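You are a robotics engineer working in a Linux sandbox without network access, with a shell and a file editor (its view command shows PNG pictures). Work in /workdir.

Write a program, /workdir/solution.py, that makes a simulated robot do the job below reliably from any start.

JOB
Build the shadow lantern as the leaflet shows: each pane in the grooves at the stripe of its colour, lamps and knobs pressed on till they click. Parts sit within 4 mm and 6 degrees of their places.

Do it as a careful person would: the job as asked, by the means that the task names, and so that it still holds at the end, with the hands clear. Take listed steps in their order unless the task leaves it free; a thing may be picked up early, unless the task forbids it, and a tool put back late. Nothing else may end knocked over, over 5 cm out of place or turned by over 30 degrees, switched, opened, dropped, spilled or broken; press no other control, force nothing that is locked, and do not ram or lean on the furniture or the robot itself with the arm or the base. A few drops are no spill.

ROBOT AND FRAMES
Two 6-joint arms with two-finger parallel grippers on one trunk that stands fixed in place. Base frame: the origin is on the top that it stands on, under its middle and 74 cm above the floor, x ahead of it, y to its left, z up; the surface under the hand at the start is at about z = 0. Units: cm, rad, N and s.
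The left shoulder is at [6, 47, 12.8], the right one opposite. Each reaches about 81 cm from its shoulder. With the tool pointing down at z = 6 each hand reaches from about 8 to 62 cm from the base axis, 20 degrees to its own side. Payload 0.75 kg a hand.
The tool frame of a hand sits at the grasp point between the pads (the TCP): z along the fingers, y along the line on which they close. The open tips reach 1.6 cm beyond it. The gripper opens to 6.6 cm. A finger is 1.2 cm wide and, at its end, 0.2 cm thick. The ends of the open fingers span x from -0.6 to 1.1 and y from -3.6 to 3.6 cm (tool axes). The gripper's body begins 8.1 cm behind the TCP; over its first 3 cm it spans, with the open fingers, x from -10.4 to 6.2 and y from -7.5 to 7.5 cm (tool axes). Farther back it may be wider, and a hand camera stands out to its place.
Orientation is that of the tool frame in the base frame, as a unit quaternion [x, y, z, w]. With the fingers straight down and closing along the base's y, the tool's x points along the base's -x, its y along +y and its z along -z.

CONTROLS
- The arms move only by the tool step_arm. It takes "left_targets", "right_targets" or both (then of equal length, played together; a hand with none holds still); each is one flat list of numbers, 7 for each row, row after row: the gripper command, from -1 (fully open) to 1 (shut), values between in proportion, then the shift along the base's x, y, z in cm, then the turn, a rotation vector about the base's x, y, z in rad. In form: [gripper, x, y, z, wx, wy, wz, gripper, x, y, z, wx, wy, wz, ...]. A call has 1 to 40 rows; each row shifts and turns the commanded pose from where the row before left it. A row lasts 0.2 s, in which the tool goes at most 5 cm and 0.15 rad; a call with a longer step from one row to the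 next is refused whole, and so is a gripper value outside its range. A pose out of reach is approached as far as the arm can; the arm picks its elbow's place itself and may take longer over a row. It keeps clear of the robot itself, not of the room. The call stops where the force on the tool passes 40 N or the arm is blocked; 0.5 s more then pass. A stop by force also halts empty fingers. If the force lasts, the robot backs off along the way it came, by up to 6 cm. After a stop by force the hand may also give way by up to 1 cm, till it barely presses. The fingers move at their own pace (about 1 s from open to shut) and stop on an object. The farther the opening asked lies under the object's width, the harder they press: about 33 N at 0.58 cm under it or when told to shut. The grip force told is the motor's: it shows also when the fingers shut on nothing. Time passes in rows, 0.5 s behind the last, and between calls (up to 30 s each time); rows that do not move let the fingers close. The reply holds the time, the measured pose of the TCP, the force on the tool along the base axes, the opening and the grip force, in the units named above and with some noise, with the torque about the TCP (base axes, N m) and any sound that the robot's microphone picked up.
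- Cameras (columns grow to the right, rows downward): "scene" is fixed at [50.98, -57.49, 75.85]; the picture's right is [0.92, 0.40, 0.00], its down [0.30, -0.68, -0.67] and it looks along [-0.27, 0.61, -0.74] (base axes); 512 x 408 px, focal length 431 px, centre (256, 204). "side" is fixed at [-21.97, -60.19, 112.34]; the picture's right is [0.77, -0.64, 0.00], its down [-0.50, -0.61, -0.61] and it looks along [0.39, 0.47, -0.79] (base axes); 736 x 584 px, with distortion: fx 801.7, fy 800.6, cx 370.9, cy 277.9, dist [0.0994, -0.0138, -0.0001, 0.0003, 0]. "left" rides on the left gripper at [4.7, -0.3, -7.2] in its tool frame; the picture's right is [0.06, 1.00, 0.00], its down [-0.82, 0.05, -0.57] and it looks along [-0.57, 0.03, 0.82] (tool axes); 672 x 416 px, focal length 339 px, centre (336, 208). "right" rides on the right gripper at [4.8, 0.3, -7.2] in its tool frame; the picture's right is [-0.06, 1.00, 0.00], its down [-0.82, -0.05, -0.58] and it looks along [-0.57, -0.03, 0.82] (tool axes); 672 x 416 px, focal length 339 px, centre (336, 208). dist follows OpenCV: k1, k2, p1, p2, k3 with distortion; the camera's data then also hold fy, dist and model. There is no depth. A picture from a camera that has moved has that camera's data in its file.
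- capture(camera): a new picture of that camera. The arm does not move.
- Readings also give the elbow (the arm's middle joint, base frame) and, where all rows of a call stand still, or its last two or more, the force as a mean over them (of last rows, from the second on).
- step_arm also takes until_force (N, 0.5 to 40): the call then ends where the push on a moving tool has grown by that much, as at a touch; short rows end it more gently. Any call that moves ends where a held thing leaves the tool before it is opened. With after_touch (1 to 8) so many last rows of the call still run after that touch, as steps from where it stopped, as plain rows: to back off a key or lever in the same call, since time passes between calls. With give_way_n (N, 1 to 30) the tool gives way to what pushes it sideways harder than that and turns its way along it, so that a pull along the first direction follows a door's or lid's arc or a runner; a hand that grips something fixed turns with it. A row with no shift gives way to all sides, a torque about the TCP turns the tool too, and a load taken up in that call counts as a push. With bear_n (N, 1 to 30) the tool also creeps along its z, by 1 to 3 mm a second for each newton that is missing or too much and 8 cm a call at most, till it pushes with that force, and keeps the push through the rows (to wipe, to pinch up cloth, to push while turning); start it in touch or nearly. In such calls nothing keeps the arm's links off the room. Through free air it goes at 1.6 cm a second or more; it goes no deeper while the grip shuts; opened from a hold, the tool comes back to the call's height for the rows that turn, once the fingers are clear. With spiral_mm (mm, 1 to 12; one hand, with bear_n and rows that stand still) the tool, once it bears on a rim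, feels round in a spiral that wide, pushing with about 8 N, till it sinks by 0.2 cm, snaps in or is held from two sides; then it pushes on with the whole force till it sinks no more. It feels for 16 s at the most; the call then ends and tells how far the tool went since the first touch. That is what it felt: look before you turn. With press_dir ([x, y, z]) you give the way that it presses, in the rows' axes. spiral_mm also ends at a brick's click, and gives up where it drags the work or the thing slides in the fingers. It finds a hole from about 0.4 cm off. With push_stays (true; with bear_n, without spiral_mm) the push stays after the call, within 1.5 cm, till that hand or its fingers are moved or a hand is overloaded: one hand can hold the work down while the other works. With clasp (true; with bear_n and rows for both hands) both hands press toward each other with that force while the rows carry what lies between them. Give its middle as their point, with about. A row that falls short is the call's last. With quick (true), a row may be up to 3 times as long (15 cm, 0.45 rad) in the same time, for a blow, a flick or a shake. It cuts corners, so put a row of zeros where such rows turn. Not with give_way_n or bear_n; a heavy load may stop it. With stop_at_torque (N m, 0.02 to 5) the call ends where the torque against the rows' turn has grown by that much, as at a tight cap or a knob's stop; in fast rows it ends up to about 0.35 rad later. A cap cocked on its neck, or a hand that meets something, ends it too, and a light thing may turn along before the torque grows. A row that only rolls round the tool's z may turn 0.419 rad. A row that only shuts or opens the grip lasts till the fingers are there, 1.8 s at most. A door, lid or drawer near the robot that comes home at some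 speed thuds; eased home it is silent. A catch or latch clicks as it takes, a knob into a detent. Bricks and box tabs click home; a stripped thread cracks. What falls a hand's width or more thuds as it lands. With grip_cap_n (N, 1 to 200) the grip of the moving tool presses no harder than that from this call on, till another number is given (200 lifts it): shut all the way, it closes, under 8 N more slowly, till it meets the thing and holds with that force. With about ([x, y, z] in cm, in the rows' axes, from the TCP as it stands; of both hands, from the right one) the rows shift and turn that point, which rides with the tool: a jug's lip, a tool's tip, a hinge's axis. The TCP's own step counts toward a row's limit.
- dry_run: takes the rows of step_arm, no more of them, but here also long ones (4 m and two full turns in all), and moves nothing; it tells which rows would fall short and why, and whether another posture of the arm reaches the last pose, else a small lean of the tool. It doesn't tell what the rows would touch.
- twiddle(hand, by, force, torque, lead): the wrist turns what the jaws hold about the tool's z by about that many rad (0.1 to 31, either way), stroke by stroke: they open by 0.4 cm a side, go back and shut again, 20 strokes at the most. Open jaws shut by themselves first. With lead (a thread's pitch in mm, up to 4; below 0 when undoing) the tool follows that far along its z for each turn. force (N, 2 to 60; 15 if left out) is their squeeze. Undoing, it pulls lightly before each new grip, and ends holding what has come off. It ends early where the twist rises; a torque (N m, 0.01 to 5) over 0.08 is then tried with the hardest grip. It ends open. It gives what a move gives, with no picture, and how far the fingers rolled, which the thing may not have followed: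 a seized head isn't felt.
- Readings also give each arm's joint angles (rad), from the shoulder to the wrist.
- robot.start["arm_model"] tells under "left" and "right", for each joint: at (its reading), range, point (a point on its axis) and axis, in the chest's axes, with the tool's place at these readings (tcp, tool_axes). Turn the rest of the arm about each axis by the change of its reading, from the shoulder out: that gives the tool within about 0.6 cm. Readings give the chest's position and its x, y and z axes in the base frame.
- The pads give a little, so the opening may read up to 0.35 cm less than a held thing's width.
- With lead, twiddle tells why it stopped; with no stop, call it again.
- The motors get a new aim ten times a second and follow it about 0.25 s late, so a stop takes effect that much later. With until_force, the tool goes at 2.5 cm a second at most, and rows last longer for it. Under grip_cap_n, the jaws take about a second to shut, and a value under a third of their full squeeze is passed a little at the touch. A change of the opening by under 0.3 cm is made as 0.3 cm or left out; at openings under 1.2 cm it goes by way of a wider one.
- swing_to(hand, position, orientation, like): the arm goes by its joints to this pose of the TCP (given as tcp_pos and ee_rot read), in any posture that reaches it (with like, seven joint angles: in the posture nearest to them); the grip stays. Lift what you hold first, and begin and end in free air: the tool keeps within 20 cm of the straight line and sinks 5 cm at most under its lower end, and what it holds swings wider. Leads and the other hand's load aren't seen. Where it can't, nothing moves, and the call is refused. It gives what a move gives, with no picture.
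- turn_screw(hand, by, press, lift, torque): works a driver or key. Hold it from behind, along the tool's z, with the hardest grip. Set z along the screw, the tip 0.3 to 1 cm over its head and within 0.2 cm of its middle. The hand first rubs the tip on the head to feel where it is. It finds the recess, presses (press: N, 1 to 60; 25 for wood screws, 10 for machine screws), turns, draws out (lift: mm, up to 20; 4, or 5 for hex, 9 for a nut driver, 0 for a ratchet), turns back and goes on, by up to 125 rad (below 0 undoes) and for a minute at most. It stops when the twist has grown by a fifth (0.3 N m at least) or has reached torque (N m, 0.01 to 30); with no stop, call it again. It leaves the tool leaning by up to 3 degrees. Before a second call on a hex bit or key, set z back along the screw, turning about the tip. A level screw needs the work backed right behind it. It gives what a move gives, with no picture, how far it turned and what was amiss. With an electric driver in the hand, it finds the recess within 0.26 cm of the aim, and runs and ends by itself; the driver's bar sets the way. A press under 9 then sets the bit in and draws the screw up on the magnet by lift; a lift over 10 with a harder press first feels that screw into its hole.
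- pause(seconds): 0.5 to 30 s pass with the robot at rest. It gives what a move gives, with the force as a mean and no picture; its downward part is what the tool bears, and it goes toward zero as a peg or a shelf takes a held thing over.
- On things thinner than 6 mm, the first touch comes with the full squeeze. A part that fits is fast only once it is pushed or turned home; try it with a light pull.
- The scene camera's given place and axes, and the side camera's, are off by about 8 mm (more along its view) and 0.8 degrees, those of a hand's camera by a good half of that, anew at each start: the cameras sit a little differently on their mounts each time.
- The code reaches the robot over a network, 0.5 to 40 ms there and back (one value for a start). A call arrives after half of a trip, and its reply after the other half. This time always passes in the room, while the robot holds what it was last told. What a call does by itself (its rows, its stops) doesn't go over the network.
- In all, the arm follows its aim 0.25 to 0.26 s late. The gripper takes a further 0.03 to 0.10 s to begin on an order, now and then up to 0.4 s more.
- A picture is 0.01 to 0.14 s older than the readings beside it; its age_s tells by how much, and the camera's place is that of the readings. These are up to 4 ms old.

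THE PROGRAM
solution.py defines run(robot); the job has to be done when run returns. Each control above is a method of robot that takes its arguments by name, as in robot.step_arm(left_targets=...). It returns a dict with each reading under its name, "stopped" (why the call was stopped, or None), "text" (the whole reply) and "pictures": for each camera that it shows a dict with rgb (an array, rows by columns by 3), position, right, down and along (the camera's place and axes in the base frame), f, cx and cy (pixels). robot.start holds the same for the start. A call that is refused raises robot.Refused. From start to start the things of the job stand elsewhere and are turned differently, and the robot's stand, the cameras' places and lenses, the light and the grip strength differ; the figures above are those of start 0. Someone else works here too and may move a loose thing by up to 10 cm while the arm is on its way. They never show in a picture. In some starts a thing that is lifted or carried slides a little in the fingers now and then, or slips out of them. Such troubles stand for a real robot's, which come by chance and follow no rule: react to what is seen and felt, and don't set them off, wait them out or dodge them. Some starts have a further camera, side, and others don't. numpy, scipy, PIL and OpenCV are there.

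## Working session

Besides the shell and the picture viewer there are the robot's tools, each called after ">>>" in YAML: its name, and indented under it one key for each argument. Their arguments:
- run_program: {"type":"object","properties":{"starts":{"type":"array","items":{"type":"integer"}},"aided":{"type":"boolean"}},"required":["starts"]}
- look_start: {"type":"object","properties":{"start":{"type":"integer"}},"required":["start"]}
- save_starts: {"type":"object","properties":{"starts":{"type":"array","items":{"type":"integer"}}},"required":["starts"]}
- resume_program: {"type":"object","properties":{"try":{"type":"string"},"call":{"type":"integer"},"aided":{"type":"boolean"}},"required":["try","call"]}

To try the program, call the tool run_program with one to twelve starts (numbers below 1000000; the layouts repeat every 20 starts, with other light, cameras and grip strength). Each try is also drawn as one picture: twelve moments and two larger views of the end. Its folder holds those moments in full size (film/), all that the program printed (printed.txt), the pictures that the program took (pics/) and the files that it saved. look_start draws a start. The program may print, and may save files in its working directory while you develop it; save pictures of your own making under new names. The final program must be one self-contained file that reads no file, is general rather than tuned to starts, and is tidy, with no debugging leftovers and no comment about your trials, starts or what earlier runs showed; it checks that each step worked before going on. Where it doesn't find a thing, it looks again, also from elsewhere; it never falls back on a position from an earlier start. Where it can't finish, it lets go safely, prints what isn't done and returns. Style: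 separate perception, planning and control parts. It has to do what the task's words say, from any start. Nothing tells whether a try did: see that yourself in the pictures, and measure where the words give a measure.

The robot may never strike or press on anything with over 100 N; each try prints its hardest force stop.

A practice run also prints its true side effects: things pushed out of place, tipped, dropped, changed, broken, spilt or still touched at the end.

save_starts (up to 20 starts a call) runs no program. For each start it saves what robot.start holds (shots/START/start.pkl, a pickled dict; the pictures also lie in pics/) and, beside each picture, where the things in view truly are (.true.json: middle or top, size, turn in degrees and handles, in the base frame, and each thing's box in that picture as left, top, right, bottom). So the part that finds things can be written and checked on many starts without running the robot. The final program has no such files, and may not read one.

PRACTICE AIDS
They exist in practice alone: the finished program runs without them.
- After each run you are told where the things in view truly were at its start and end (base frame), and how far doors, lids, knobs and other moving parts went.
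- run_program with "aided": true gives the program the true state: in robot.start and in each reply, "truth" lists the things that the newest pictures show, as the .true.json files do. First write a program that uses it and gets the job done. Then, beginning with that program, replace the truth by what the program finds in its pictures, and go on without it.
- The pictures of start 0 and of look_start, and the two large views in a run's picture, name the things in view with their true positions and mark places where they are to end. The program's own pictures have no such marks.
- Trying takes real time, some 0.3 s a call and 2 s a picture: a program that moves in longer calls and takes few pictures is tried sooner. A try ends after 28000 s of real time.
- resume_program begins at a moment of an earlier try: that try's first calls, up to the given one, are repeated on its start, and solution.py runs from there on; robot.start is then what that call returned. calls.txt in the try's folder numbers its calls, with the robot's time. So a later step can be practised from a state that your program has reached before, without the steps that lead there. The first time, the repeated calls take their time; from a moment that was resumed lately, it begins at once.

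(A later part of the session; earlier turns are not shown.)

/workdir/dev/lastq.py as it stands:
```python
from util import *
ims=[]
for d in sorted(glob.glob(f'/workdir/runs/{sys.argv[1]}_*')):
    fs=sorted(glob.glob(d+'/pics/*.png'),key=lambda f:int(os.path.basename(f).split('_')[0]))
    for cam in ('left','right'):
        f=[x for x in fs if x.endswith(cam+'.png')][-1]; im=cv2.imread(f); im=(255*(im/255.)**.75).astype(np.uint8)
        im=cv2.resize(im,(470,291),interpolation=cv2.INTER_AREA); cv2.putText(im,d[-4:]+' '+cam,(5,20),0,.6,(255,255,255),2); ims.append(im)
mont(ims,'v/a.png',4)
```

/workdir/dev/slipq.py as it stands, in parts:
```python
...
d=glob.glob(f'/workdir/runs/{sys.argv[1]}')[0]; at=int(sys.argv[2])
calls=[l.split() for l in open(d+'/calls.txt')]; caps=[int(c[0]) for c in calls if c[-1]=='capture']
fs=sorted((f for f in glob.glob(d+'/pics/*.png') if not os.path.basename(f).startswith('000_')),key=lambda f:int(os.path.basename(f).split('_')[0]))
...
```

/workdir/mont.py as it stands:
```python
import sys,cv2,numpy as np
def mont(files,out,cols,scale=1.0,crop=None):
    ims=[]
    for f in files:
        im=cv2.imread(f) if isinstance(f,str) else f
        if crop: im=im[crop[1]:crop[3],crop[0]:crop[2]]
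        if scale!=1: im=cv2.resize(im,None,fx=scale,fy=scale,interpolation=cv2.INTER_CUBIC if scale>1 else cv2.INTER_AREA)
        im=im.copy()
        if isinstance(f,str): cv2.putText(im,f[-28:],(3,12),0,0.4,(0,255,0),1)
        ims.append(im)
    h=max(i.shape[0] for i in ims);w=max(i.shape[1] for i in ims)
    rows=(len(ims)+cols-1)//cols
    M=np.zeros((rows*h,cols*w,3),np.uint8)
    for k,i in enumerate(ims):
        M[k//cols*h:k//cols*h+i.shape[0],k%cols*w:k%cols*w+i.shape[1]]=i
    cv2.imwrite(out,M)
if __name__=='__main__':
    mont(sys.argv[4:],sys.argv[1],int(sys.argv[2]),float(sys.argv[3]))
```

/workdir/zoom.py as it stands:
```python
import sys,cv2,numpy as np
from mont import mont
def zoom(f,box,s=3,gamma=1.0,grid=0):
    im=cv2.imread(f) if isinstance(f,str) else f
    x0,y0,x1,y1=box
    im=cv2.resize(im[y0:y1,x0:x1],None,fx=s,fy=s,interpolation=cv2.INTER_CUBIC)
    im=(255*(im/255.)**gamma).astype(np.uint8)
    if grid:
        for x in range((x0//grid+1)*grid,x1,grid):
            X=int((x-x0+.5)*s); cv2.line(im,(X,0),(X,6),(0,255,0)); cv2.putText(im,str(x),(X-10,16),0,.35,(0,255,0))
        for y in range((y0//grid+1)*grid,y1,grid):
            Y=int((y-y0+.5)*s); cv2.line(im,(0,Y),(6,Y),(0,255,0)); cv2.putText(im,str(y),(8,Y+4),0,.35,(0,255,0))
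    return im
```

View /workdir/v/a.png

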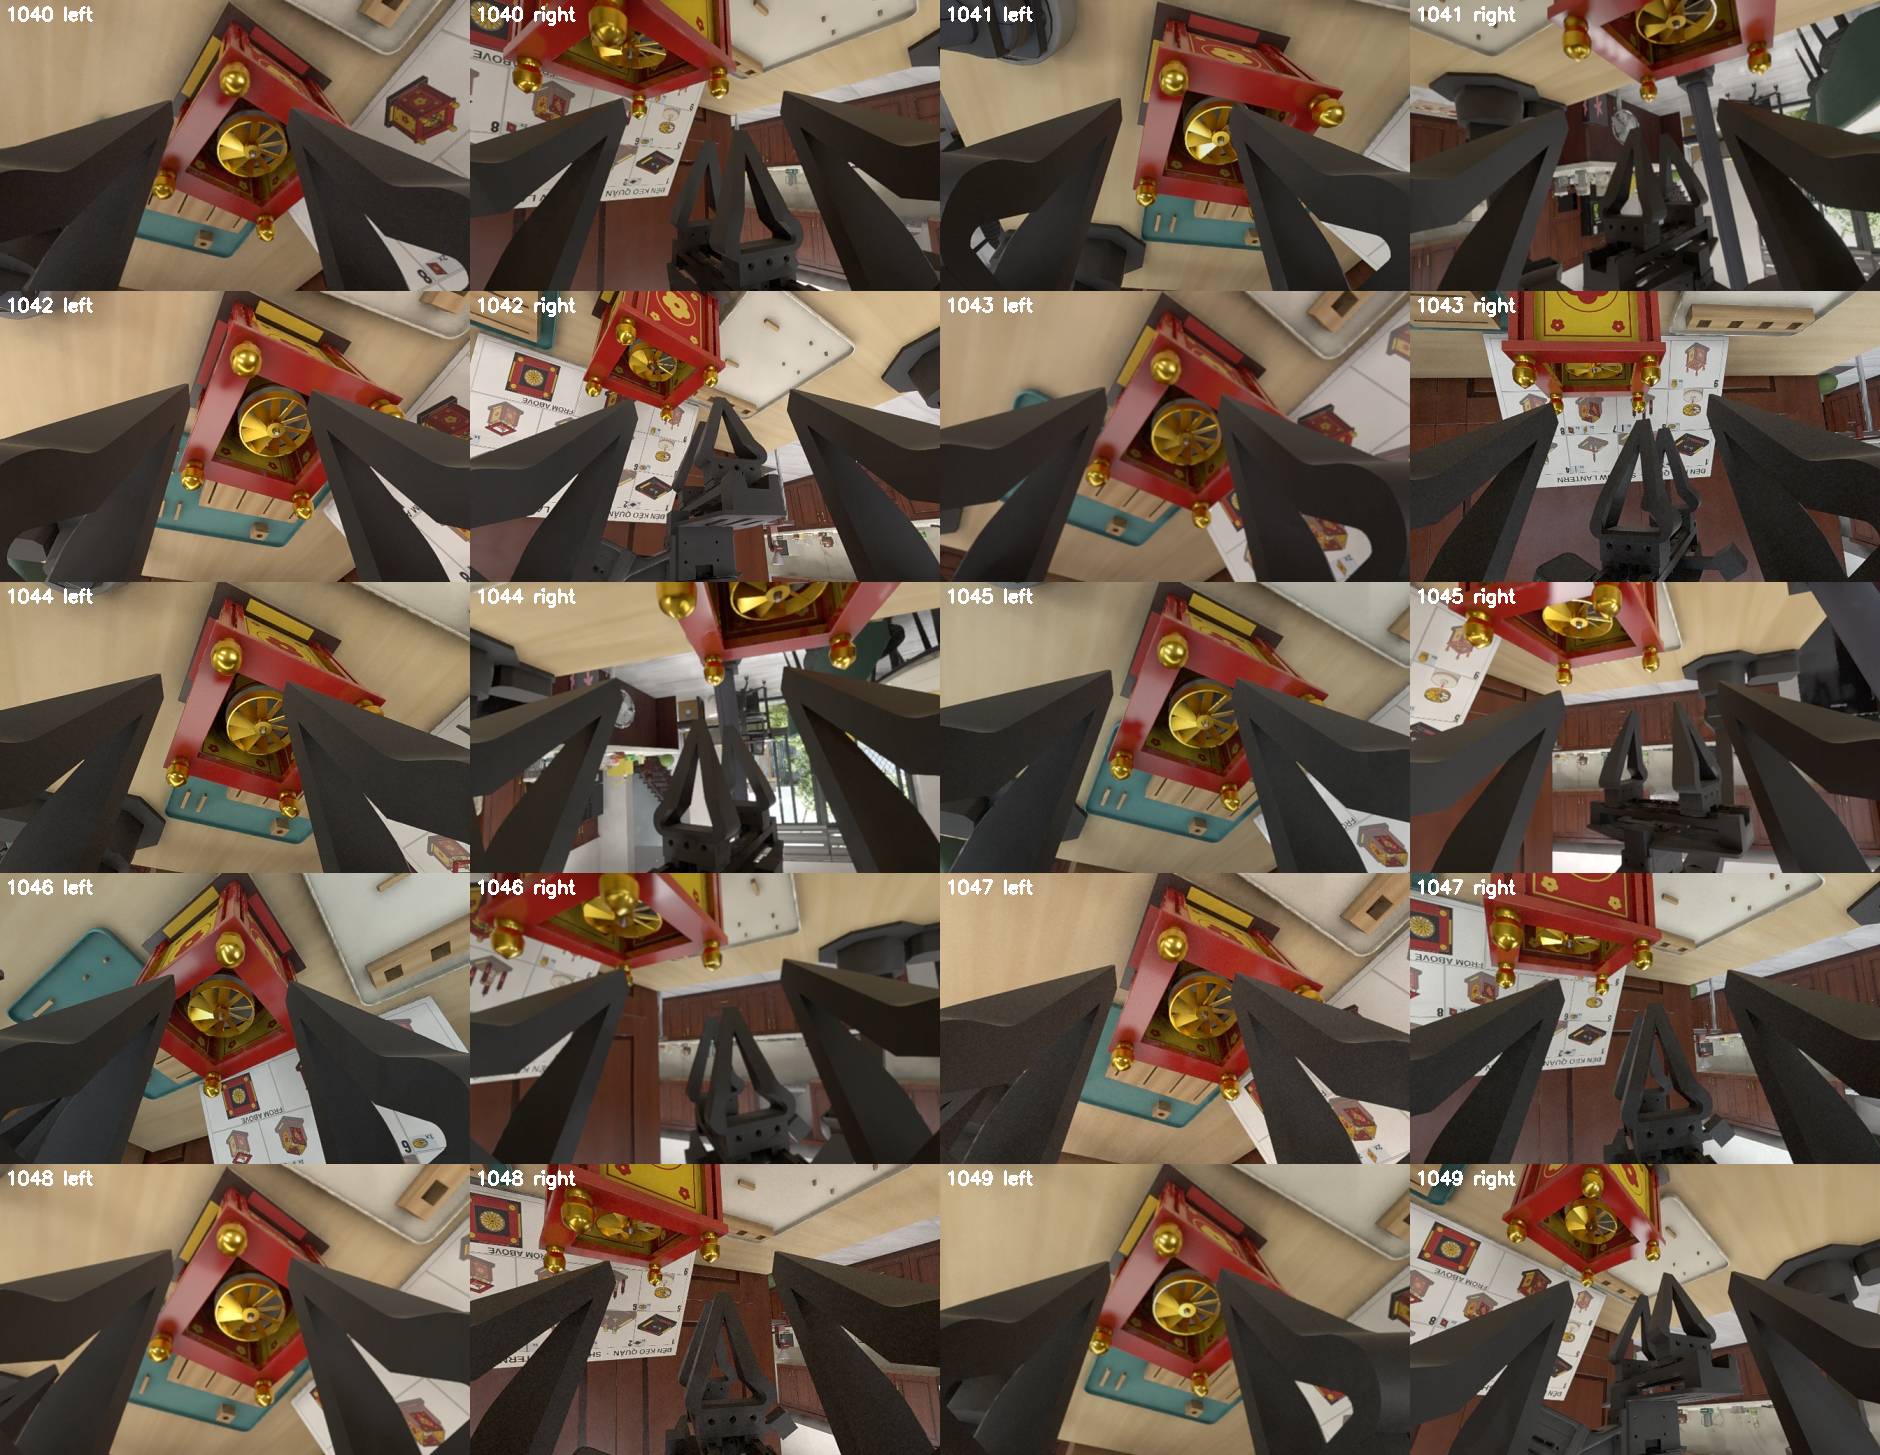

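View /workdir/v/b.png

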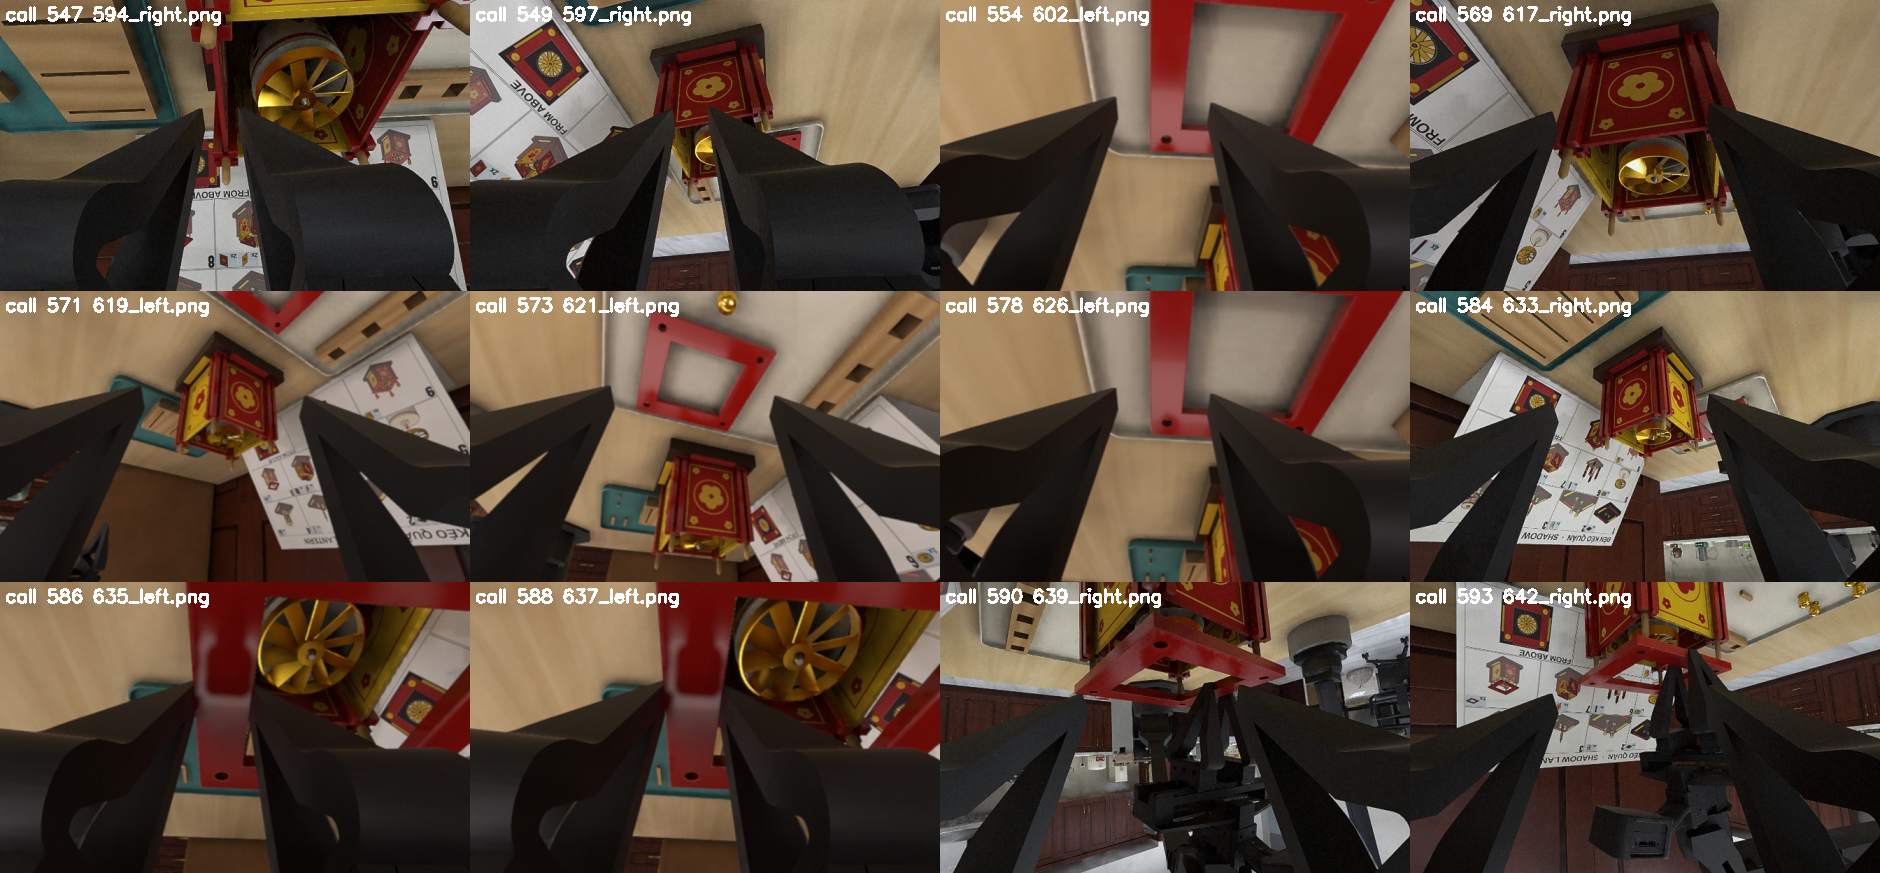

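>>> run_program:
  starts: [1050,1051,1052,1053,1054,1055,1056,1057,1058,1059]
  aided: false

```text
start 1050: the program ran to its end; ended at 1386 s after 688 calls; force stops 0; side effects: none; picture: runs/061_start1050/film.png
truly, at the start (base frame, cm): lantern base middle [27.0, -5.2, 1.9], turned -96.0 degrees; bamboo spindle middle [37.0, -34.5, 7.2], turned -90.0 degrees; picture drum middle [28.0, -34.5, 3.9], turned -90.0 degrees; vane wheel middle [19.0, -33.5, 1.7], turned -90.0 degrees; lantern post middle [39.5, 25.0, 8.2], turned -90.0 degrees; lantern post middle [39.5, 20.0, 8.2], turned -90.0 degrees; lantern post middle [39.5, 15.0, 8.2], turned -90.0 degrees; lantern post middle [39.5, 10.0, 8.2], turned -90.0 degrees; red lantern pane middle [24.9, -23.0, 6.1], turned -90.0 degrees; yellow lantern pane middle [29.9, -23.0, 6.1], turned -90.0 degrees; red lantern pane middle [34.9, -23.0, 6.1], turned -90.0 degrees; yellow lantern pane middle [39.9, -23.0, 6.1], turned -90.0 degrees; lantern top frame middle [24.5, 12.8, 1.6], turned -90.0 degrees; little lamp middle [18.0, -19.0, 1.8], turned -90.0 degrees; little lamp middle [18.0, -23.5, 1.8], turned -90.0 degrees; gold knob middle [18.5, 26.0, 1.7], turned -90.0 degrees
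truly, at the end (base frame, cm): lantern base middle [27.0, -5.2, 1.9], turned -96.0 degrees; bamboo spindle middle [27.0, -5.2, 7.1], turned -42.0 degrees; picture drum middle [27.0, -5.1, 8.5], turned -45.0 degrees; vane wheel middle [27.0, -5.1, 12.5], turned -105.0 degrees; lantern post middle [32.4, -0.8, 8.1], turned 174.0 degrees; lantern post middle [31.4, -10.6, 8.1], turned -96.0 degrees; lantern post middle [22.7, 0.1, 8.1], turned -96.0 degrees; lantern post middle [21.7, -9.6, 8.1], turned -96.0 degrees; red lantern pane middle [31.9, -5.8, 7.8], turned -96.0 degrees; yellow lantern pane middle [27.6, -0.3, 7.8], turned 174.0 degrees; red lantern pane middle [22.2, -4.7, 7.8], turned -96.0 degrees; yellow lantern pane middle [26.6, -10.0, 7.8], turned 174.0 degrees; lantern top frame middle [27.1, -5.2, 13.8], turned -6.0 degrees; little lamp middle [27.2, -3.4, 4.2], turned -45.0 degrees; little lamp middle [26.9, -6.9, 4.2], turned -46.0 degrees; gold knob middle [32.4, -0.8, 15.5], turned -87.0 degrees
The lantern is built.

start 1051: the program ran to its end; ended at 1441 s after 725 calls; force stops 0; side effects: none; picture: runs/061_start1051/film.png
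truly, at the start (base frame, cm): lantern base middle [22.1, -0.6, 1.9], turned -98.0 degrees; bamboo spindle middle [36.3, -30.2, 7.2], turned -92.0 degrees; picture drum middle [27.3, -30.0, 3.9], turned -92.0 degrees; vane wheel middle [18.3, -28.7, 1.7], turned -92.0 degrees; lantern post middle [39.4, 29.5, 8.2], turned -92.0 degrees; lantern post middle [39.1, 24.5, 8.2], turned -92.0 degrees; lantern post middle [38.9, 19.5, 8.2], turned -92.0 degrees; lantern post middle [38.7, 14.5, 8.2], turned -92.0 degrees; red lantern pane middle [24.5, -18.4, 6.1], turned -92.0 degrees; yellow lantern pane middle [29.5, -18.5, 6.1], turned -92.0 degrees; red lantern pane middle [34.5, -18.6, 6.1], turned -92.0 degrees; yellow lantern pane middle [39.5, -18.8, 6.1], turned -92.0 degrees; lantern top frame middle [23.8, 17.9, 1.6], turned -92.0 degrees; little lamp middle [17.7, -14.2, 1.8], turned -92.0 degrees; little lamp middle [17.6, -18.7, 1.8], turned -92.0 degrees; gold knob middle [18.4, 31.4, 1.7], turned -92.0 degrees
truly, at the end (base frame, cm): lantern base middle [22.1, -0.5, 1.9], turned -98.0 degrees; bamboo spindle middle [22.1, -0.5, 7.1], turned -46.0 degrees; picture drum middle [22.1, -0.6, 8.5], turned -50.0 degrees; vane wheel middle [22.1, -0.5, 12.5], turned -109.0 degrees; lantern post middle [26.3, -6.0, 8.1], turned 172.0 degrees; lantern post middle [18.0, 5.0, 8.1], turned 172.0 degrees; lantern post middle [27.7, 3.6, 8.1], turned -98.0 degrees; lantern post middle [16.6, -4.7, 8.1], turned -98.0 degrees; red lantern pane middle [27.0, -1.2, 7.8], turned -98.0 degrees; yellow lantern pane middle [22.8, 4.3, 7.8], turned -8.0 degrees; red lantern pane middle [17.3, 0.1, 7.8], turned -98.0 degrees; yellow lantern pane middle [21.5, -5.4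, 7.8], turned 172.0 degrees; lantern top frame middle [22.1, -0.5, 13.8], turned -98.0 degrees; little lamp middle [21.9, -2.3, 4.2], turned -48.0 degrees; little lamp middle [22.4, 1.2, 4.2], turned -47.0 degrees; gold knob middle [18.0, 4.9, 15.5], turned -109.0 degrees
Setback: the left hand is held up on its way.
The lantern is built.

start 1052: the program ran to its end; ended at 1415 s after 695 calls; force stops 0; side effects: none; picture: runs/061_start1052/film.png
truly, at the start (base frame, cm): lantern base middle [28.1, -4.3, 1.9], turned -102.0 degrees; bamboo spindle middle [37.0, -34.5, 7.2], turned -90.0 degrees; picture drum middle [28.0, -34.5, 3.9], turned -90.0 degrees; vane wheel middle [19.0, -33.5, 1.7], turned -90.0 degrees; lantern post middle [39.7, 25.1, 8.2], turned -90.0 degrees; lantern post middle [39.6, 20.1, 8.2], turned -90.0 degrees; lantern post middle [39.6, 15.1, 8.2], turned -90.0 degrees; lantern post middle [39.6, 10.1, 8.2], turned -90.0 degrees; red lantern pane middle [24.9, -23.0, 6.1], turned -90.0 degrees; yellow lantern pane middle [29.9, -23.0, 6.1], turned -90.0 degrees; red lantern pane middle [34.9, -23.0, 6.1], turned -90.0 degrees; yellow lantern pane middle [39.9, -23.0, 6.1], turned -90.0 degrees; lantern top frame middle [24.6, 13.0, 1.6], turned -90.0 degrees; little lamp middle [18.0, -19.0, 1.8], turned -90.0 degrees; little lamp middle [18.0, -23.5, 1.8], turned -90.0 degrees; gold knob middle [18.7, 26.2, 1.7], turned -90.0 degrees
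truly, at the end (base frame, cm): lantern base middle [28.1, -4.3, 1.9], turned -102.0 degrees; bamboo spindle middle [28.1, -4.3, 7.1], turned -47.0 degrees; picture drum middle [28.1, -4.2, 8.5], turned -51.0 degrees; vane wheel middle [28.2, -4.3, 12.5], turned -91.0 degrees; lantern post middle [31.9, -10.1, 8.1], turned 169.0 degrees; lantern post middle [22.3, -8.1, 8.1], turned 169.0 degrees; lantern post middle [24.3, 1.5, 8.1], turned 168.0 degrees; lantern post middle [33.9, -0.5, 8.1], turned -102.0 degrees; red lantern pane middle [33.0, -5.3, 7.8], turned -102.0 degrees; yellow lantern pane middle [27.1, -9.1, 7.8], turned 169.0 degrees; red lantern pane middle [23.3, -3.4, 7.8], turned -102.0 degrees; yellow lantern pane middle [29.1, 0.5, 7.8], turned -11.0 degrees; lantern top frame middle [28.2, -4.3, 13.8], turned -102.0 degrees; little lamp middle [28.5, -2.6, 4.2], turned -51.0 degrees; little lamp middle [27.8, -6.0, 4.2], turned -51.0 degrees; gold knob middle [33.9, -0.5, 15.5], turned -92.0 degrees
The lantern is built.

start 1053: the program ran to its end; ended at 1387 s after 686 calls; force stops 0; side effects: none; picture: runs/061_start1053/film.png
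truly, at the start (base frame, cm): lantern base middle [21.0, -5.5, 1.9], turned -80.0 degrees; bamboo spindle middle [37.0, -34.5, 7.2], turned -90.0 degrees; picture drum middle [28.0, -34.5, 3.9], turned -90.0 degrees; vane wheel middle [19.0, -33.5, 1.7], turned -90.0 degrees; lantern post middle [39.5, 25.0, 8.2], turned -90.0 degrees; lantern post middle [39.5, 20.0, 8.2], turned -90.0 degrees; lantern post middle [39.5, 15.0, 8.2], turned -90.0 degrees; lantern post middle [39.5, 10.0, 8.2], turned -90.0 degrees; red lantern pane middle [24.9, -23.0, 6.1], turned -90.0 degrees; yellow lantern pane middle [29.9, -23.0, 6.1], turned -90.0 degrees; red lantern pane middle [34.9, -23.0, 6.1], turned -90.0 degrees; yellow lantern pane middle [39.9, -23.0, 6.1], turned -90.0 degrees; lantern top frame middle [24.5, 12.8, 1.6], turned -90.0 degrees; little lamp middle [18.0, -19.0, 1.8], turned -90.0 degrees; little lamp middle [18.0, -23.5, 1.8], turned -90.0 degrees; gold knob middle [18.5, 26.0, 1.7], turned -90.0 degrees
truly, at the end (base frame, cm): lantern base middle [20.9, -5.6, 1.9], turned -80.0 degrees; bamboo spindle middle [21.0, -5.6, 7.1], turned -47.0 degrees; picture drum middle [20.9, -5.6, 8.5], turned -50.0 degrees; vane wheel middle [21.0, -5.5, 12.5], turned -10.0 degrees; lantern post middle [26.6, -9.6, 8.1], turned -170.0 degrees; lantern post middle [15.3, -1.6, 8.1], turned -170.0 degrees; lantern post middle [24.9, 0.1, 8.1], turned -80.0 degrees; lantern post middle [16.9, -11.2, 8.1], turned -80.0 degrees; red lantern pane middle [25.8, -4.8, 7.8], turned -80.0 degrees; yellow lantern pane middle [20.1, -0.7, 7.8], turned -170.0 degrees; red lantern pane middle [16.1, -6.4, 7.8], turned -80.0 degrees; yellow lantern pane middle [21.7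, -10.4, 7.8], turned -171.0 degrees; lantern top frame middle [20.9, -5.6, 13.8], turned -80.0 degrees; little lamp middle [21.2, -7.3, 4.2], turned -30.0 degrees; little lamp middle [20.7, -3.8, 4.2], turned -30.0 degrees; gold knob middle [15.3, -1.6, 15.5], turned -109.0 degrees
The lantern is built.

start 1054: the program ran to its end; ended at 1478 s after 719 calls; force stops 0; side effects: none; picture: runs/061_start1054/film.png
truly, at the start (base frame, cm): lantern base middle [25.2, -1.2, 1.9], turned -90.0 degrees; bamboo spindle middle [42.2, -31.1, 7.2], turned -89.0 degrees; picture drum middle [33.2, -31.3, 3.9], turned -89.0 degrees; vane wheel middle [24.2, -30.4, 1.7], turned -89.0 degrees; lantern post middle [44.5, 30.0, 8.2], turned -90.0 degrees; lantern post middle [44.5, 25.0, 8.2], turned -90.0 degrees; lantern post middle [44.5, 20.0, 8.2], turned -90.0 degrees; lantern post middle [44.5, 15.0, 8.2], turned -90.0 degrees; red lantern pane middle [29.9, -19.8, 6.1], turned -89.0 degrees; yellow lantern pane middle [34.9, -19.7, 6.1], turned -89.0 degrees; red lantern pane middle [39.9, -19.6, 6.1], turned -89.0 degrees; yellow lantern pane middle [44.9, -19.5, 6.1], turned -89.0 degrees; lantern top frame middle [29.5, 17.8, 1.6], turned -90.0 degrees; little lamp middle [22.9, -15.9, 1.8], turned -89.0 degrees; little lamp middle [23.0, -20.4, 1.8], turned -89.0 degrees; gold knob middle [23.5, 31.0, 1.7], turned -90.0 degrees
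truly, at the end (base frame, cm): lantern base middle [25.2, -1.2, 1.9], turned -90.0 degrees; bamboo spindle middle [25.2, -1.2, 7.1], turned -37.0 degrees; picture drum middle [25.3, -1.2, 8.5], turned -59.0 degrees; vane wheel middle [25.2, -1.2, 12.5], turned 7.0 degrees; lantern post middle [20.3, -6.1, 8.1], turned -180.0 degrees; lantern post middle [20.3, 3.7, 8.1], turned -180.0 degrees; lantern post middle [30.1, 3.7, 8.1], turned -89.0 degrees; lantern post middle [30.2, -6.0, 8.1], turned -90.0 degrees; red lantern pane middle [30.1, -1.2, 7.8], turned -89.0 degrees; yellow lantern pane middle [25.3, -6.1, 7.8], turned -180.0 degrees; red lantern pane middle [20.3, -1.3, 7.8], turned -90.0 degrees; yellow lantern pane middle [25.1, 3.7, 7.8], turned -180.0 degrees; lantern top frame middle [25.2, -1.2, 13.8], turned -90.0 degrees; little lamp middle [25.2, -2.9, 4.2], turned -38.0 degrees; gold knob middle [20.3, -6.1, 15.5], turned -117.0 degrees; gold knob middle [30.1, 3.7, 15.5], turned -120.0 degrees
The lantern is built.

start 1055: the program ran to its end; ended at 1414 s after 679 calls; force stops 0; side effects: none; picture: runs/061_start1055/film.png
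truly, at the start (base frame, cm): lantern base middle [19.3, -4.7, 1.9], turned -96.0 degrees; bamboo spindle middle [37.0, -34.5, 7.2], turned -90.0 degrees; picture drum middle [28.0, -34.5, 3.9], turned -90.0 degrees; vane wheel middle [19.0, -33.5, 1.7], turned -90.0 degrees; lantern post middle [39.5, 25.0, 8.2], turned -90.0 degrees; lantern post middle [39.5, 20.0, 8.2], turned -90.0 degrees; lantern post middle [39.5, 15.0, 8.2], turned -90.0 degrees; lantern post middle [39.5, 10.0, 8.2], turned -90.0 degrees; red lantern pane middle [24.9, -23.0, 6.1], turned -90.0 degrees; yellow lantern pane middle [29.9, -23.0, 6.1], turned -90.0 degrees; red lantern pane middle [34.9, -23.0, 6.1], turned -90.0 degrees; yellow lantern pane middle [39.9, -23.0, 6.1], turned -90.0 degrees; lantern top frame middle [24.5, 12.8, 1.6], turned -90.0 degrees; little lamp middle [18.0, -19.0, 1.8], turned -90.0 degrees; little lamp middle [18.0, -23.5, 1.8], turned -90.0 degrees; gold knob middle [18.5, 26.0, 1.7], turned -90.0 degrees
truly, at the end (base frame, cm): lantern base middle [19.3, -4.7, 1.9], turned -96.0 degrees; bamboo spindle middle [19.3, -4.7, 7.1], turned -41.0 degrees; picture drum middle [19.3, -4.7, 8.5], turned -46.0 degrees; vane wheel middle [19.3, -4.7, 12.5], turned -6.0 degrees; lantern post middle [23.7, -10.1, 8.1], turned 174.0 degrees; lantern post middle [14.9, 0.6, 8.1], turned 174.0 degrees; lantern post middle [24.7, -0.4, 8.1], turned -96.0 degrees; lantern post middle [13.9, -9.1, 8.1], turned -96.0 degrees; red lantern pane middle [24.2, -5.3, 7.8], turned -96.0 degrees; yellow lantern pane middle [19.9, 0.1, 7.8], turned 174.0 degrees; red lantern pane middle [14.5, -4.2, 7.8], turned -96.0 degrees; yellow lantern pane middle [18.8, -9.6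, 7.8], turned 174.0 degrees; lantern top frame middle [19.3, -4.7, 13.8], turned -6.0 degrees; little lamp middle [19.1, -6.5, 4.2], turned -46.0 degrees; little lamp middle [19.5, -3.0, 4.2], turned -46.0 degrees; gold knob middle [24.7, -0.4, 15.5], turned -106.0 degrees
The lantern is built.

start 1056: the program ran to its end; ended at 1639 s after 830 calls; force stops 0; side effects: none; picture: runs/061_start1056/film.png
truly, at the start (base frame, cm): lantern base middle [22.3, -0.4, 1.9], turned -18.0 degrees; bamboo spindle middle [32.1, -29.9, 7.2], turned -89.0 degrees; picture drum middle [23.1, -30.0, 3.9], turned -89.0 degrees; vane wheel middle [14.0, -29.2, 1.7], turned -89.0 degrees; lantern post middle [34.5, 30.0, 8.2], turned -90.0 degrees; lantern post middle [34.5, 25.0, 8.2], turned -90.0 degrees; lantern post middle [34.5, 20.0, 8.2], turned -90.0 degrees; lantern post middle [34.5, 15.0, 8.2], turned -90.0 degrees; red lantern pane middle [19.7, -18.6, 6.1], turned -89.0 degrees; yellow lantern pane middle [24.7, -18.5, 6.1], turned -89.0 degrees; red lantern pane middle [29.7, -18.4, 6.1], turned -89.0 degrees; yellow lantern pane middle [34.7, -18.3, 6.1], turned -89.0 degrees; lantern top frame middle [19.5, 17.8, 1.6], turned -90.0 degrees; little lamp middle [12.7, -14.7, 1.8], turned -89.0 degrees; little lamp middle [12.8, -19.2, 1.8], turned -89.0 degrees; gold knob middle [13.5, 31.0, 1.7], turned -90.0 degrees
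truly, at the end (base frame, cm): lantern base middle [22.3, -0.4, 1.9], turned -18.0 degrees; bamboo spindle middle [22.3, -0.4, 7.1], turned -72.0 degrees; picture drum middle [22.3, -0.4, 8.5], turned -66.0 degrees; vane wheel middle [22.3, -0.3, 12.5], turned -101.0 degrees; lantern post middle [19.1, 5.8, 8.1], turned 162.0 degrees; lantern post middle [28.5, 2.8, 8.1], turned -18.0 degrees; lantern post middle [16.1, -3.6, 8.1], turned -108.0 degrees; lantern post middle [25.5, -6.6, 8.1], turned -108.0 degrees; red lantern pane middle [23.8, 4.3, 7.8], turned -18.0 degrees; yellow lantern pane middle [27.0, -1.9, 7.8], turned -108.0 degrees; red lantern pane middle [20.8, -5.0, 7.8], turned -18.0 degrees; yellow lantern pane middle [17.6, 1.2, 7.8], turned -108.0 degrees; lantern top frame middle [22.3, -0.4, 13.8], turned -18.0 degrees; little lamp middle [20.6, 0.1, 4.2], turned -87.0 degrees; little lamp middle [24.0, -0.9, 4.2], turned -47.0 degrees; gold knob middle [16.1, -3.6, 15.5], turned -147.0 degrees
Setback: the vane wheel is no longer seen in the fingers.
Setback: the vane wheel is not seen over its seat.
The lantern is built.

start 1057: the program ran to its end; ended at 1423 s after 695 calls; force stops 0; side effects: none; picture: runs/061_start1057/film.png
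truly, at the start (base frame, cm): lantern base middle [16.1, 0.5, 1.9], turned -83.0 degrees; bamboo spindle middle [31.4, -31.3, 7.2], turned -90.0 degrees; picture drum middle [22.4, -31.3, 3.9], turned -90.0 degrees; vane wheel middle [13.4, -30.2, 1.7], turned -90.0 degrees; lantern post middle [34.5, 30.0, 8.2], turned -90.0 degrees; lantern post middle [34.5, 25.0, 8.2], turned -90.0 degrees; lantern post middle [34.5, 20.0, 8.2], turned -90.0 degrees; lantern post middle [34.5, 15.0, 8.2], turned -90.0 degrees; red lantern pane middle [19.4, -19.8, 6.1], turned -90.0 degrees; yellow lantern pane middle [24.4, -19.8, 6.1], turned -90.0 degrees; red lantern pane middle [29.4, -19.8, 6.1], turned -90.0 degrees; yellow lantern pane middle [34.4, -19.8, 6.1], turned -90.0 degrees; lantern top frame middle [19.5, 17.8, 1.6], turned -90.0 degrees; little lamp middle [12.5, -15.7, 1.8], turned -90.0 degrees; little lamp middle [12.5, -20.2, 1.8], turned -90.0 degrees; gold knob middle [13.5, 31.0, 1.7], turned -90.0 degrees
truly, at the end (base frame, cm): lantern base middle [16.1, 0.5, 1.9], turned -83.0 degrees; bamboo spindle middle [16.1, 0.5, 7.1], turned -55.0 degrees; picture drum middle [16.1, 0.5, 8.5], turned -74.0 degrees; vane wheel middle [16.1, 0.6, 12.5], turned -93.0 degrees; lantern post middle [10.6, 4.8, 8.1], turned -173.0 degrees; lantern post middle [20.4, 5.9, 8.1], turned -83.0 degrees; lantern post middle [11.8, -5.0, 8.1], turned -83.0 degrees; lantern post middle [21.6, -3.8, 8.1], turned -83.0 degrees; red lantern pane middle [20.9, 1.0, 7.8], turned -83.0 degrees; yellow lantern pane middle [15.5, 5.4, 7.8], turned -173.0 degrees; red lantern pane middle [11.2, -0.1, 7.8], turned -83.0 degrees; yellow lantern pane middle [16.6, -4.4, 7.8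], turned -173.0 degrees; lantern top frame middle [16.1, 0.5, 13.8], turned -83.0 degrees; little lamp middle [15.9, 2.2, 4.2], turned -33.0 degrees; little lamp middle [16.3, -1.2, 4.2], turned -15.0 degrees; gold knob middle [10.6, 4.8, 15.5], turned -113.0 degrees
The lantern is built.

start 1058: the program ran to its end; ended at 1422 s after 688 calls; force stops 0; side effects: none; picture: runs/061_start1058/film.png
truly, at the start (base frame, cm): lantern base middle [22.9, -5.7, 1.9], turned -95.0 degrees; bamboo spindle middle [36.5, -36.1, 7.2], turned -92.0 degrees; picture drum middle [27.5, -35.8, 3.9], turned -92.0 degrees; vane wheel middle [18.6, -34.5, 1.7], turned -92.0 degrees; lantern post middle [39.5, 25.0, 8.2], turned -90.0 degrees; lantern post middle [39.5, 20.0, 8.2], turned -90.0 degrees; lantern post middle [39.5, 15.0, 8.2], turned -90.0 degrees; lantern post middle [39.5, 10.0, 8.2], turned -90.0 degrees; red lantern pane middle [24.8, -24.2, 6.1], turned -92.0 degrees; yellow lantern pane middle [29.8, -24.4, 6.1], turned -92.0 degrees; red lantern pane middle [34.8, -24.6, 6.1], turned -92.0 degrees; yellow lantern pane middle [39.8, -24.7, 6.1], turned -92.0 degrees; lantern top frame middle [24.5, 12.8, 1.6], turned -90.0 degrees; little lamp middle [18.1, -20.0, 1.8], turned -92.0 degrees; little lamp middle [17.9, -24.5, 1.8], turned -92.0 degrees; gold knob middle [18.5, 26.0, 1.7], turned -90.0 degrees
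truly, at the end (base frame, cm): lantern base middle [22.9, -5.7, 1.9], turned -95.0 degrees; bamboo spindle middle [22.9, -5.7, 7.1], turned -41.0 degrees; picture drum middle [22.9, -5.7, 8.5], turned -47.0 degrees; vane wheel middle [22.9, -5.7, 12.5], turned -11.0 degrees; lantern post middle [27.3, -11.0, 8.1], turned 175.0 degrees; lantern post middle [18.5, -0.3, 8.1], turned 174.0 degrees; lantern post middle [28.2, -1.3, 8.1], turned -96.0 degrees; lantern post middle [17.6, -10.1, 8.1], turned -95.0 degrees; red lantern pane middle [27.8, -6.1, 7.8], turned -95.0 degrees; yellow lantern pane middle [23.4, -0.8, 7.8], turned 174.0 degrees; red lantern pane middle [18.0, -5.3, 7.8], turned -95.0 degrees; yellow lantern pane middle [22.5, -10.6, 7.8], turned 175.0 degrees; lantern top frame middle [22.9, -5.7, 13.8], turned -5.0 degrees; little lamp middle [22.8, -7.4, 4.2], turned -46.0 degrees; little lamp middle [23.1, -4.0, 4.2], turned -46.0 degrees; gold knob middle [18.4, -0.3, 15.5], turned -106.0 degrees
The lantern is built.

start 1059: the program ran to its end; ended at 1370 s after 694 calls; force stops 0; side effects: none; picture: runs/061_start1059/film.png
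truly, at the start (base frame, cm): lantern base middle [31.0, -0.2, 1.9], turned 94.0 degrees; bamboo spindle middle [36.9, -30.6, 7.2], turned -87.0 degrees; picture drum middle [27.9, -31.1, 3.9], turned -87.0 degrees; vane wheel middle [18.8, -30.5, 1.7], turned -87.0 degrees; lantern post middle [39.5, 30.0, 8.2], turned -90.0 degrees; lantern post middle [39.5, 25.0, 8.2], turned -90.0 degrees; lantern post middle [39.5, 20.0, 8.2], turned -90.0 degrees; lantern post middle [39.5, 15.0, 8.2], turned -90.0 degrees; red lantern pane middle [24.2, -19.7, 6.1], turned -87.0 degrees; yellow lantern pane middle [29.2, -19.5, 6.1], turned -87.0 degrees; red lantern pane middle [34.2, -19.2, 6.1], turned -87.0 degrees; yellow lantern pane middle [39.2, -19.0, 6.1], turned -87.0 degrees; lantern top frame middle [24.5, 17.8, 1.6], turned -90.0 degrees; little lamp middle [17.1, -16.1, 1.8], turned -87.0 degrees; little lamp middle [17.3, -20.6, 1.8], turned -87.0 degrees; gold knob middle [18.5, 31.0, 1.7], turned -90.0 degrees
truly, at the end (base frame, cm): lantern base middle [31.0, -0.1, 1.9], turned 93.0 degrees; bamboo spindle middle [31.0, -0.1, 7.1], turned -35.0 degrees; picture drum middle [31.0, 0.0, 8.5], turned -55.0 degrees; vane wheel middle [31.0, -0.1, 12.5], turned -113.0 degrees; lantern post middle [36.2, -4.7, 8.1], turned -177.0 degrees; lantern post middle [25.9, 4.5, 8.1], turned -176.0 degrees; lantern post middle [35.6, 5.1, 8.1], turned -86.0 degrees; lantern post middle [26.4, -5.3, 8.1], turned -87.0 degrees; red lantern pane middle [35.9, 0.2, 7.8], turned -87.0 degrees; yellow lantern pane middle [31.3, -5.0, 7.8], turned -176.0 degrees; red lantern pane middle [26.1, -0.4, 7.8], turned -87.0 degrees; yellow lantern pane middle [30.8, 4.8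, 7.8], turned -177.0 degrees; lantern top frame middle [31.0, -0.1, 13.8], turned -87.0 degrees; little lamp middle [31.1, -1.8, 4.2], turned -34.0 degrees; little lamp middle [30.9, 1.7, 4.2], turned -34.0 degrees; gold knob middle [25.9, 4.5, 15.5], turned -91.0 degrees
The lantern is built.
```

```bash
cd /workdir; dev/p dev/lastq.py 061
cat > dev/tol.py <<'EOF'
import numpy as np
# base x y yaw | spindle, drum, wheel xy | posts x y yaw | red, yellow, red, yellow x y yaw | frame | lamps xy | knobs xy
D='''1040|31.0 -4.6 171|31.0 -4.6 31.0 -4.6 31.0 -4.5|25.4 -8.6 171 26.9 1.0 172 36.6 -0.5 -99 35.1 -10.2 171|31.8 0.3 171 35.8 -5.4 -99 30.3 -9.4 171 26.2 -3.8 -99|31.0 -4.6 -99|29.3 -4.3 32.8 -4.8|26.9 1.1
1041|19.8 -4.8 -4|19.8 -4.8 19.8 -4.8 19.8 -4.8|24.4 -10.0 176 15.3 0.3 176 25.0 -0.3 -94 14.6 -9.4 -94|20.2 0.1 176 24.7 -5.2 -93 19.5 -9.7 176 14.9 -4.6 -94|19.8 -4.9 -4|21.5 -5.0 18.1 -4.7|14.6 -9.4
1042|25.2 -3.9 -95|25.2 -3.9 25.2 -3.9 25.2 -3.9|29.7 -9.2 175 20.8 1.4 175 30.6 0.6 -95 19.9 -8.3 -95|30.2 -4.4 -95 25.7 1.0 175 20.3 -3.5 -95 24.8 -8.7 175|25.2 -3.9 -5|25.1 -5.6 25.4 -2.1|20.8 1.3
1043|36.0 -0.8 0|36.0 -0.8 36.1 -0.8 36.1 -0.8|41.0 -5.7 -180 31.1 -5.7 180 40.9 4.1 -180 31.1 4.1 -180|36.1 4.1 -180 31.2 -0.8 -90 36.1 -5.6 -180 41.0 -0.8 -90|36.0 -0.8 -90|34.3 -0.8 37.8 -0.8|31.1 -5.7
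1044|19.1 -6.3 -92|19.2 -6.3 19.2 -6.4 19.2 -6.4|23.9 -11.5 178 14.4 -1.3 178 24.2 -1.7 -92 14.0 -11.1 -92|24.1 -6.6 -92 19.3 -1.4 178 14.3 -6.2 -92 19.0 -11.3 178|19.1 -6.4 -92|19.2 -4.6 19.1 -8.1|14.4 -1.3
1045|20.4 -4.8 -89|20.4 -4.8 20.5 -4.8 20.4 -4.8|25.4 -9.6 -179 15.4 0.0 -179 25.2 0.2 -89 15.7 -9.8 -89|25.3 -4.7 -89 20.3 0.1 -178 15.6 -5.0 -89 20.6 -9.7 -178|20.5 -4.8 -89|20.5 -6.5 20.4 -3.0|15.4 0.0
1046|30.9 -5.6 -178|30.9 -5.6 30.9 -5.5 30.9 -5.5|36.0 -10.4 -178 35.7 -0.5 -178 26.2 -10.7 -87 25.8 -0.9 -88|30.7 -0.7 -178 35.8 -5.5 -88 31.2 -10.5 -178 26.1 -5.8 -88|31.0 -5.6 2|29.2 -5.6 32.7 -5.5|25.8 -0.8
1047|25.9 -4.1 -85|25.9 -4.1 25.9 -4.2 25.9 -4.1|31.2 -8.6 -175 20.6 0.3 -175 30.4 1.1 -85 21.4 -9.4 -85|30.7 -3.7 -85 25.5 0.7 -175 21.0 -4.6 -85 26.2 -9.0 -175|25.9 -4.2 -85|25.7 -2.4 26.0 -5.9|20.6 0.3
1048|30.6 0.2 -8|30.6 0.2 30.6 0.1 30.7 0.2|34.8 -5.4 172 26.4 5.8 172 36.2 4.3 -98 25.1 -4.0 -98|31.3 5.0 -8 35.5 -0.5 -98 30.0 -4.6 172 25.7 0.9 -98|30.6 0.2 -98|32.4 0.0 28.9 0.4|34.8 -5.4
1049|24.5 -5.0 -8|24.5 -5.0 24.5 -5.0 24.5 -4.9|28.7 -10.5 172 19.0 -9.1 172 30.0 -0.8 -98 20.3 0.5 172|25.1 -0.1 172 29.4 -5.7 -98 23.9 -9.8 172 19.6 -4.3 -98|24.5 -5.0 -98|22.8 -4.7 26.2 -5.2|30.0 -0.8
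1050|27.0 -5.2 -96|27.0 -5.2 27.0 -5.1 27.0 -5.1|32.4 -0.8 174 31.4 -10.6 -96 22.7 0.1 -96 21.7 -9.6 -96|31.9 -5.8 -96 27.6 -0.3 174 22.2 -4.7 -96 26.6 -10.0 174|27.1 -5.2 -6|27.2 -3.4 26.9 -6.9|32.4 -0.8
1051|22.1 -0.5 -98|22.1 -0.5 22.1 -0.6 22.1 -0.5|26.3 -6.0 172 18.0 5.0 172 27.7 3.6 -98 16.6 -4.7 -98|27.0 -1.2 -98 22.8 4.3 -8 17.3 0.1 -98 21.5 -5.4 172|22.1 -0.5 -98|21.9 -2.3 22.4 1.2|18.0 4.9
1052|28.1 -4.3 -102|28.1 -4.3 28.1 -4.2 28.2 -4.3|31.9 -10.1 169 22.3 -8.1 169 24.3 1.5 168 33.9 -0.5 -102|33.0 -5.3 -102 27.1 -9.1 169 23.3 -3.4 -102 29.1 0.5 -11|28.2 -4.3 -102|28.5 -2.6 27.8 -6.0|33.9 -0.5
1053|20.9 -5.6 -80|21.0 -5.6 20.9 -5.6 21.0 -5.5|26.6 -9.6 -170 15.3 -1.6 -170 24.9 0.1 -80 16.9 -11.2 -80|25.8 -4.8 -80 20.1 -0.7 -170 16.1 -6.4 -80 21.7 -10.4 -171|20.9 -5.6 -80|21.2 -7.3 20.7 -3.8|15.3 -1.6
1054|25.2 -1.2 -90|25.2 -1.2 25.3 -1.2 25.2 -1.2|20.3 -6.1 -180 20.3 3.7 -180 30.1 3.7 -89 30.2 -6.0 -90|30.1 -1.2 -89 25.3 -6.1 -180 20.3 -1.3 -90 25.1 3.7 -180|25.2 -1.2 -90|25.2 -2.9|20.3 -6.1 30.1 3.7
1055|19.3 -4.7 -96|19.3 -4.7 19.3 -4.7 19.3 -4.7|23.7 -10.1 174 14.9 0.6 174 24.7 -0.4 -96 13.9 -9.1 -96|24.2 -5.3 -96 19.9 0.1 174 14.5 -4.2 -96 18.8 -9.6 174|19.3 -4.7 -6|19.1 -6.5 19.5 -3.0|24.7 -0.4
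1056|22.3 -0.4 -18|22.3 -0.4 22.3 -0.4 22.3 -0.3|19.1 5.8 162 28.5 2.8 -18 16.1 -3.6 -108 25.5 -6.6 -108|23.8 4.3 -18 27.0 -1.9 -108 20.8 -5.0 -18 17.6 1.2 -108|22.3 -0.4 -18|20.6 0.1 24.0 -0.9|16.1 -3.6
1057|16.1 0.5 -83|16.1 0.5 16.1 0.5 16.1 0.6|10.6 4.8 -173 20.4 5.9 -83 11.8 -5.0 -83 21.6 -3.8 -83|20.9 1.0 -83 15.5 5.4 -173 11.2 -0.1 -83 16.6 -4.4 -173|16.1 0.5 -83|15.9 2.2 16.3 -1.2|10.6 4.8
1058|22.9 -5.7 -95|22.9 -5.7 22.9 -5.7 22.9 -5.7|27.3 -11.0 175 18.5 -0.3 174 28.2 -1.3 -96 17.6 -10.1 -95|27.8 -6.1 -95 23.4 -0.8 174 18.0 -5.3 -95 22.5 -10.6 175|22.9 -5.7 -5|22.8 -7.4 23.1 -4.0|18.4 -0.3
1059|31.0 -0.1 93|31.0 -0.1 31.0 0.0 31.0 -0.1|36.2 -4.7 -177 25.9 4.5 -176 35.6 5.1 -86 26.4 -5.3 -87|35.9 0.2 -87 31.3 -5.0 -176 26.1 -0.4 -87 30.8 4.8 -177|31.0 -0.1 -87|31.1 -1.8 30.9 1.7|25.9 4.5'''
C=4.9; corners=[complex(x*C,y*C) for x in (1,-1) for y in (1,-1)]
for l in D.split('\n'):
    s,b,axis,posts,panes,frame,lamps,knobs=[np.array(x.split(),float) for x in l.split('|')]
    off=lambda a,w,seats:[min(abs((complex(*r[:2])-complex(*b[:2]))*np.exp(-1j*np.radians(b[2]))-z) for z in seats) for r in a.reshape(-1,w)]
    P=panes.reshape(-1,3)
    e=off(axis,2,[0])+off(posts,3,corners)+off(P[0::2],3,[C*1j,-C*1j])+off(P[1::2],3,[C,-C])+off(frame,3,[0])+off(lamps,2,[1.75,-1.75])+off(knobs,2,corners)
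    t=np.abs((np.r_[posts[2::3],panes[2::3],frame[2]]-b[2]+45)%90-45)
    print(int(s[0]),'worst %.1f mm, %.0f deg'%(10*max(e),t.max()))
EOF
python3 dev/tol.py
cat > dev/allq.py <<'EOF'
from util import *
d=glob.glob(f'/workdir/runs/{sys.argv[1]}')[0]; a,b,st=map(int,sys.argv[2:5])
calls=[l.split() for l in open(d+'/calls.txt')]; caps=[int(c[0]) for c in calls if c[-1]=='capture']
fs=sorted((f for f in glob.glob(d+'/pics/*.png') if not os.path.basename(f).startswith('000_')),key=lambda f:int(os.path.basename(f).split('_')[0]))
fs=fs[len(fs)-len(caps):]; ims=[]
for c,f in [x for x in zip(caps,fs) if a<=x[0]<=b][::st][:36]:
    im=cv2.resize(cv2.imread(f),(315,195),interpolation=cv2.INTER_AREA); cv2.putText(im,f'{c} '+f.split('_')[-1][:-4],(5,16),0,.5,(255,255,255),2); ims.append(im)
mont(ims,sys.argv[5],6)
EOF
dev/p dev/allq.py 061_start1056 165 340 2 v/b.png
```

```text
1040 worst 1.0 mm, 1 deg
1041 worst 1.4 mm, 1 deg
1042 worst 1.4 mm, 0 deg
1043 worst 1.4 mm, 0 deg
1044 worst 1.7 mm, 0 deg
1045 worst 1.5 mm, 1 deg
1046 worst 1.3 mm, 1 deg
1047 worst 1.3 mm, 0 deg
1048 worst 1.0 mm, 0 deg
1049 worst 1.0 mm, 0 deg
1050 worst 1.3 mm, 0 deg
1051 worst 1.5 mm, 0 deg
1052 worst 1.2 mm, 1 deg
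1053 worst 1.4 mm, 1 deg
1054 worst 1.4 mm, 1 deg
1055 worst 1.1 mm, 0 deg
1056 worst 1.0 mm, 0 deg
1057 worst 1.2 mm, 0 deg
1058 worst 1.1 mm, 1 deg
1059 worst 1.0 mm, 1 deg
```

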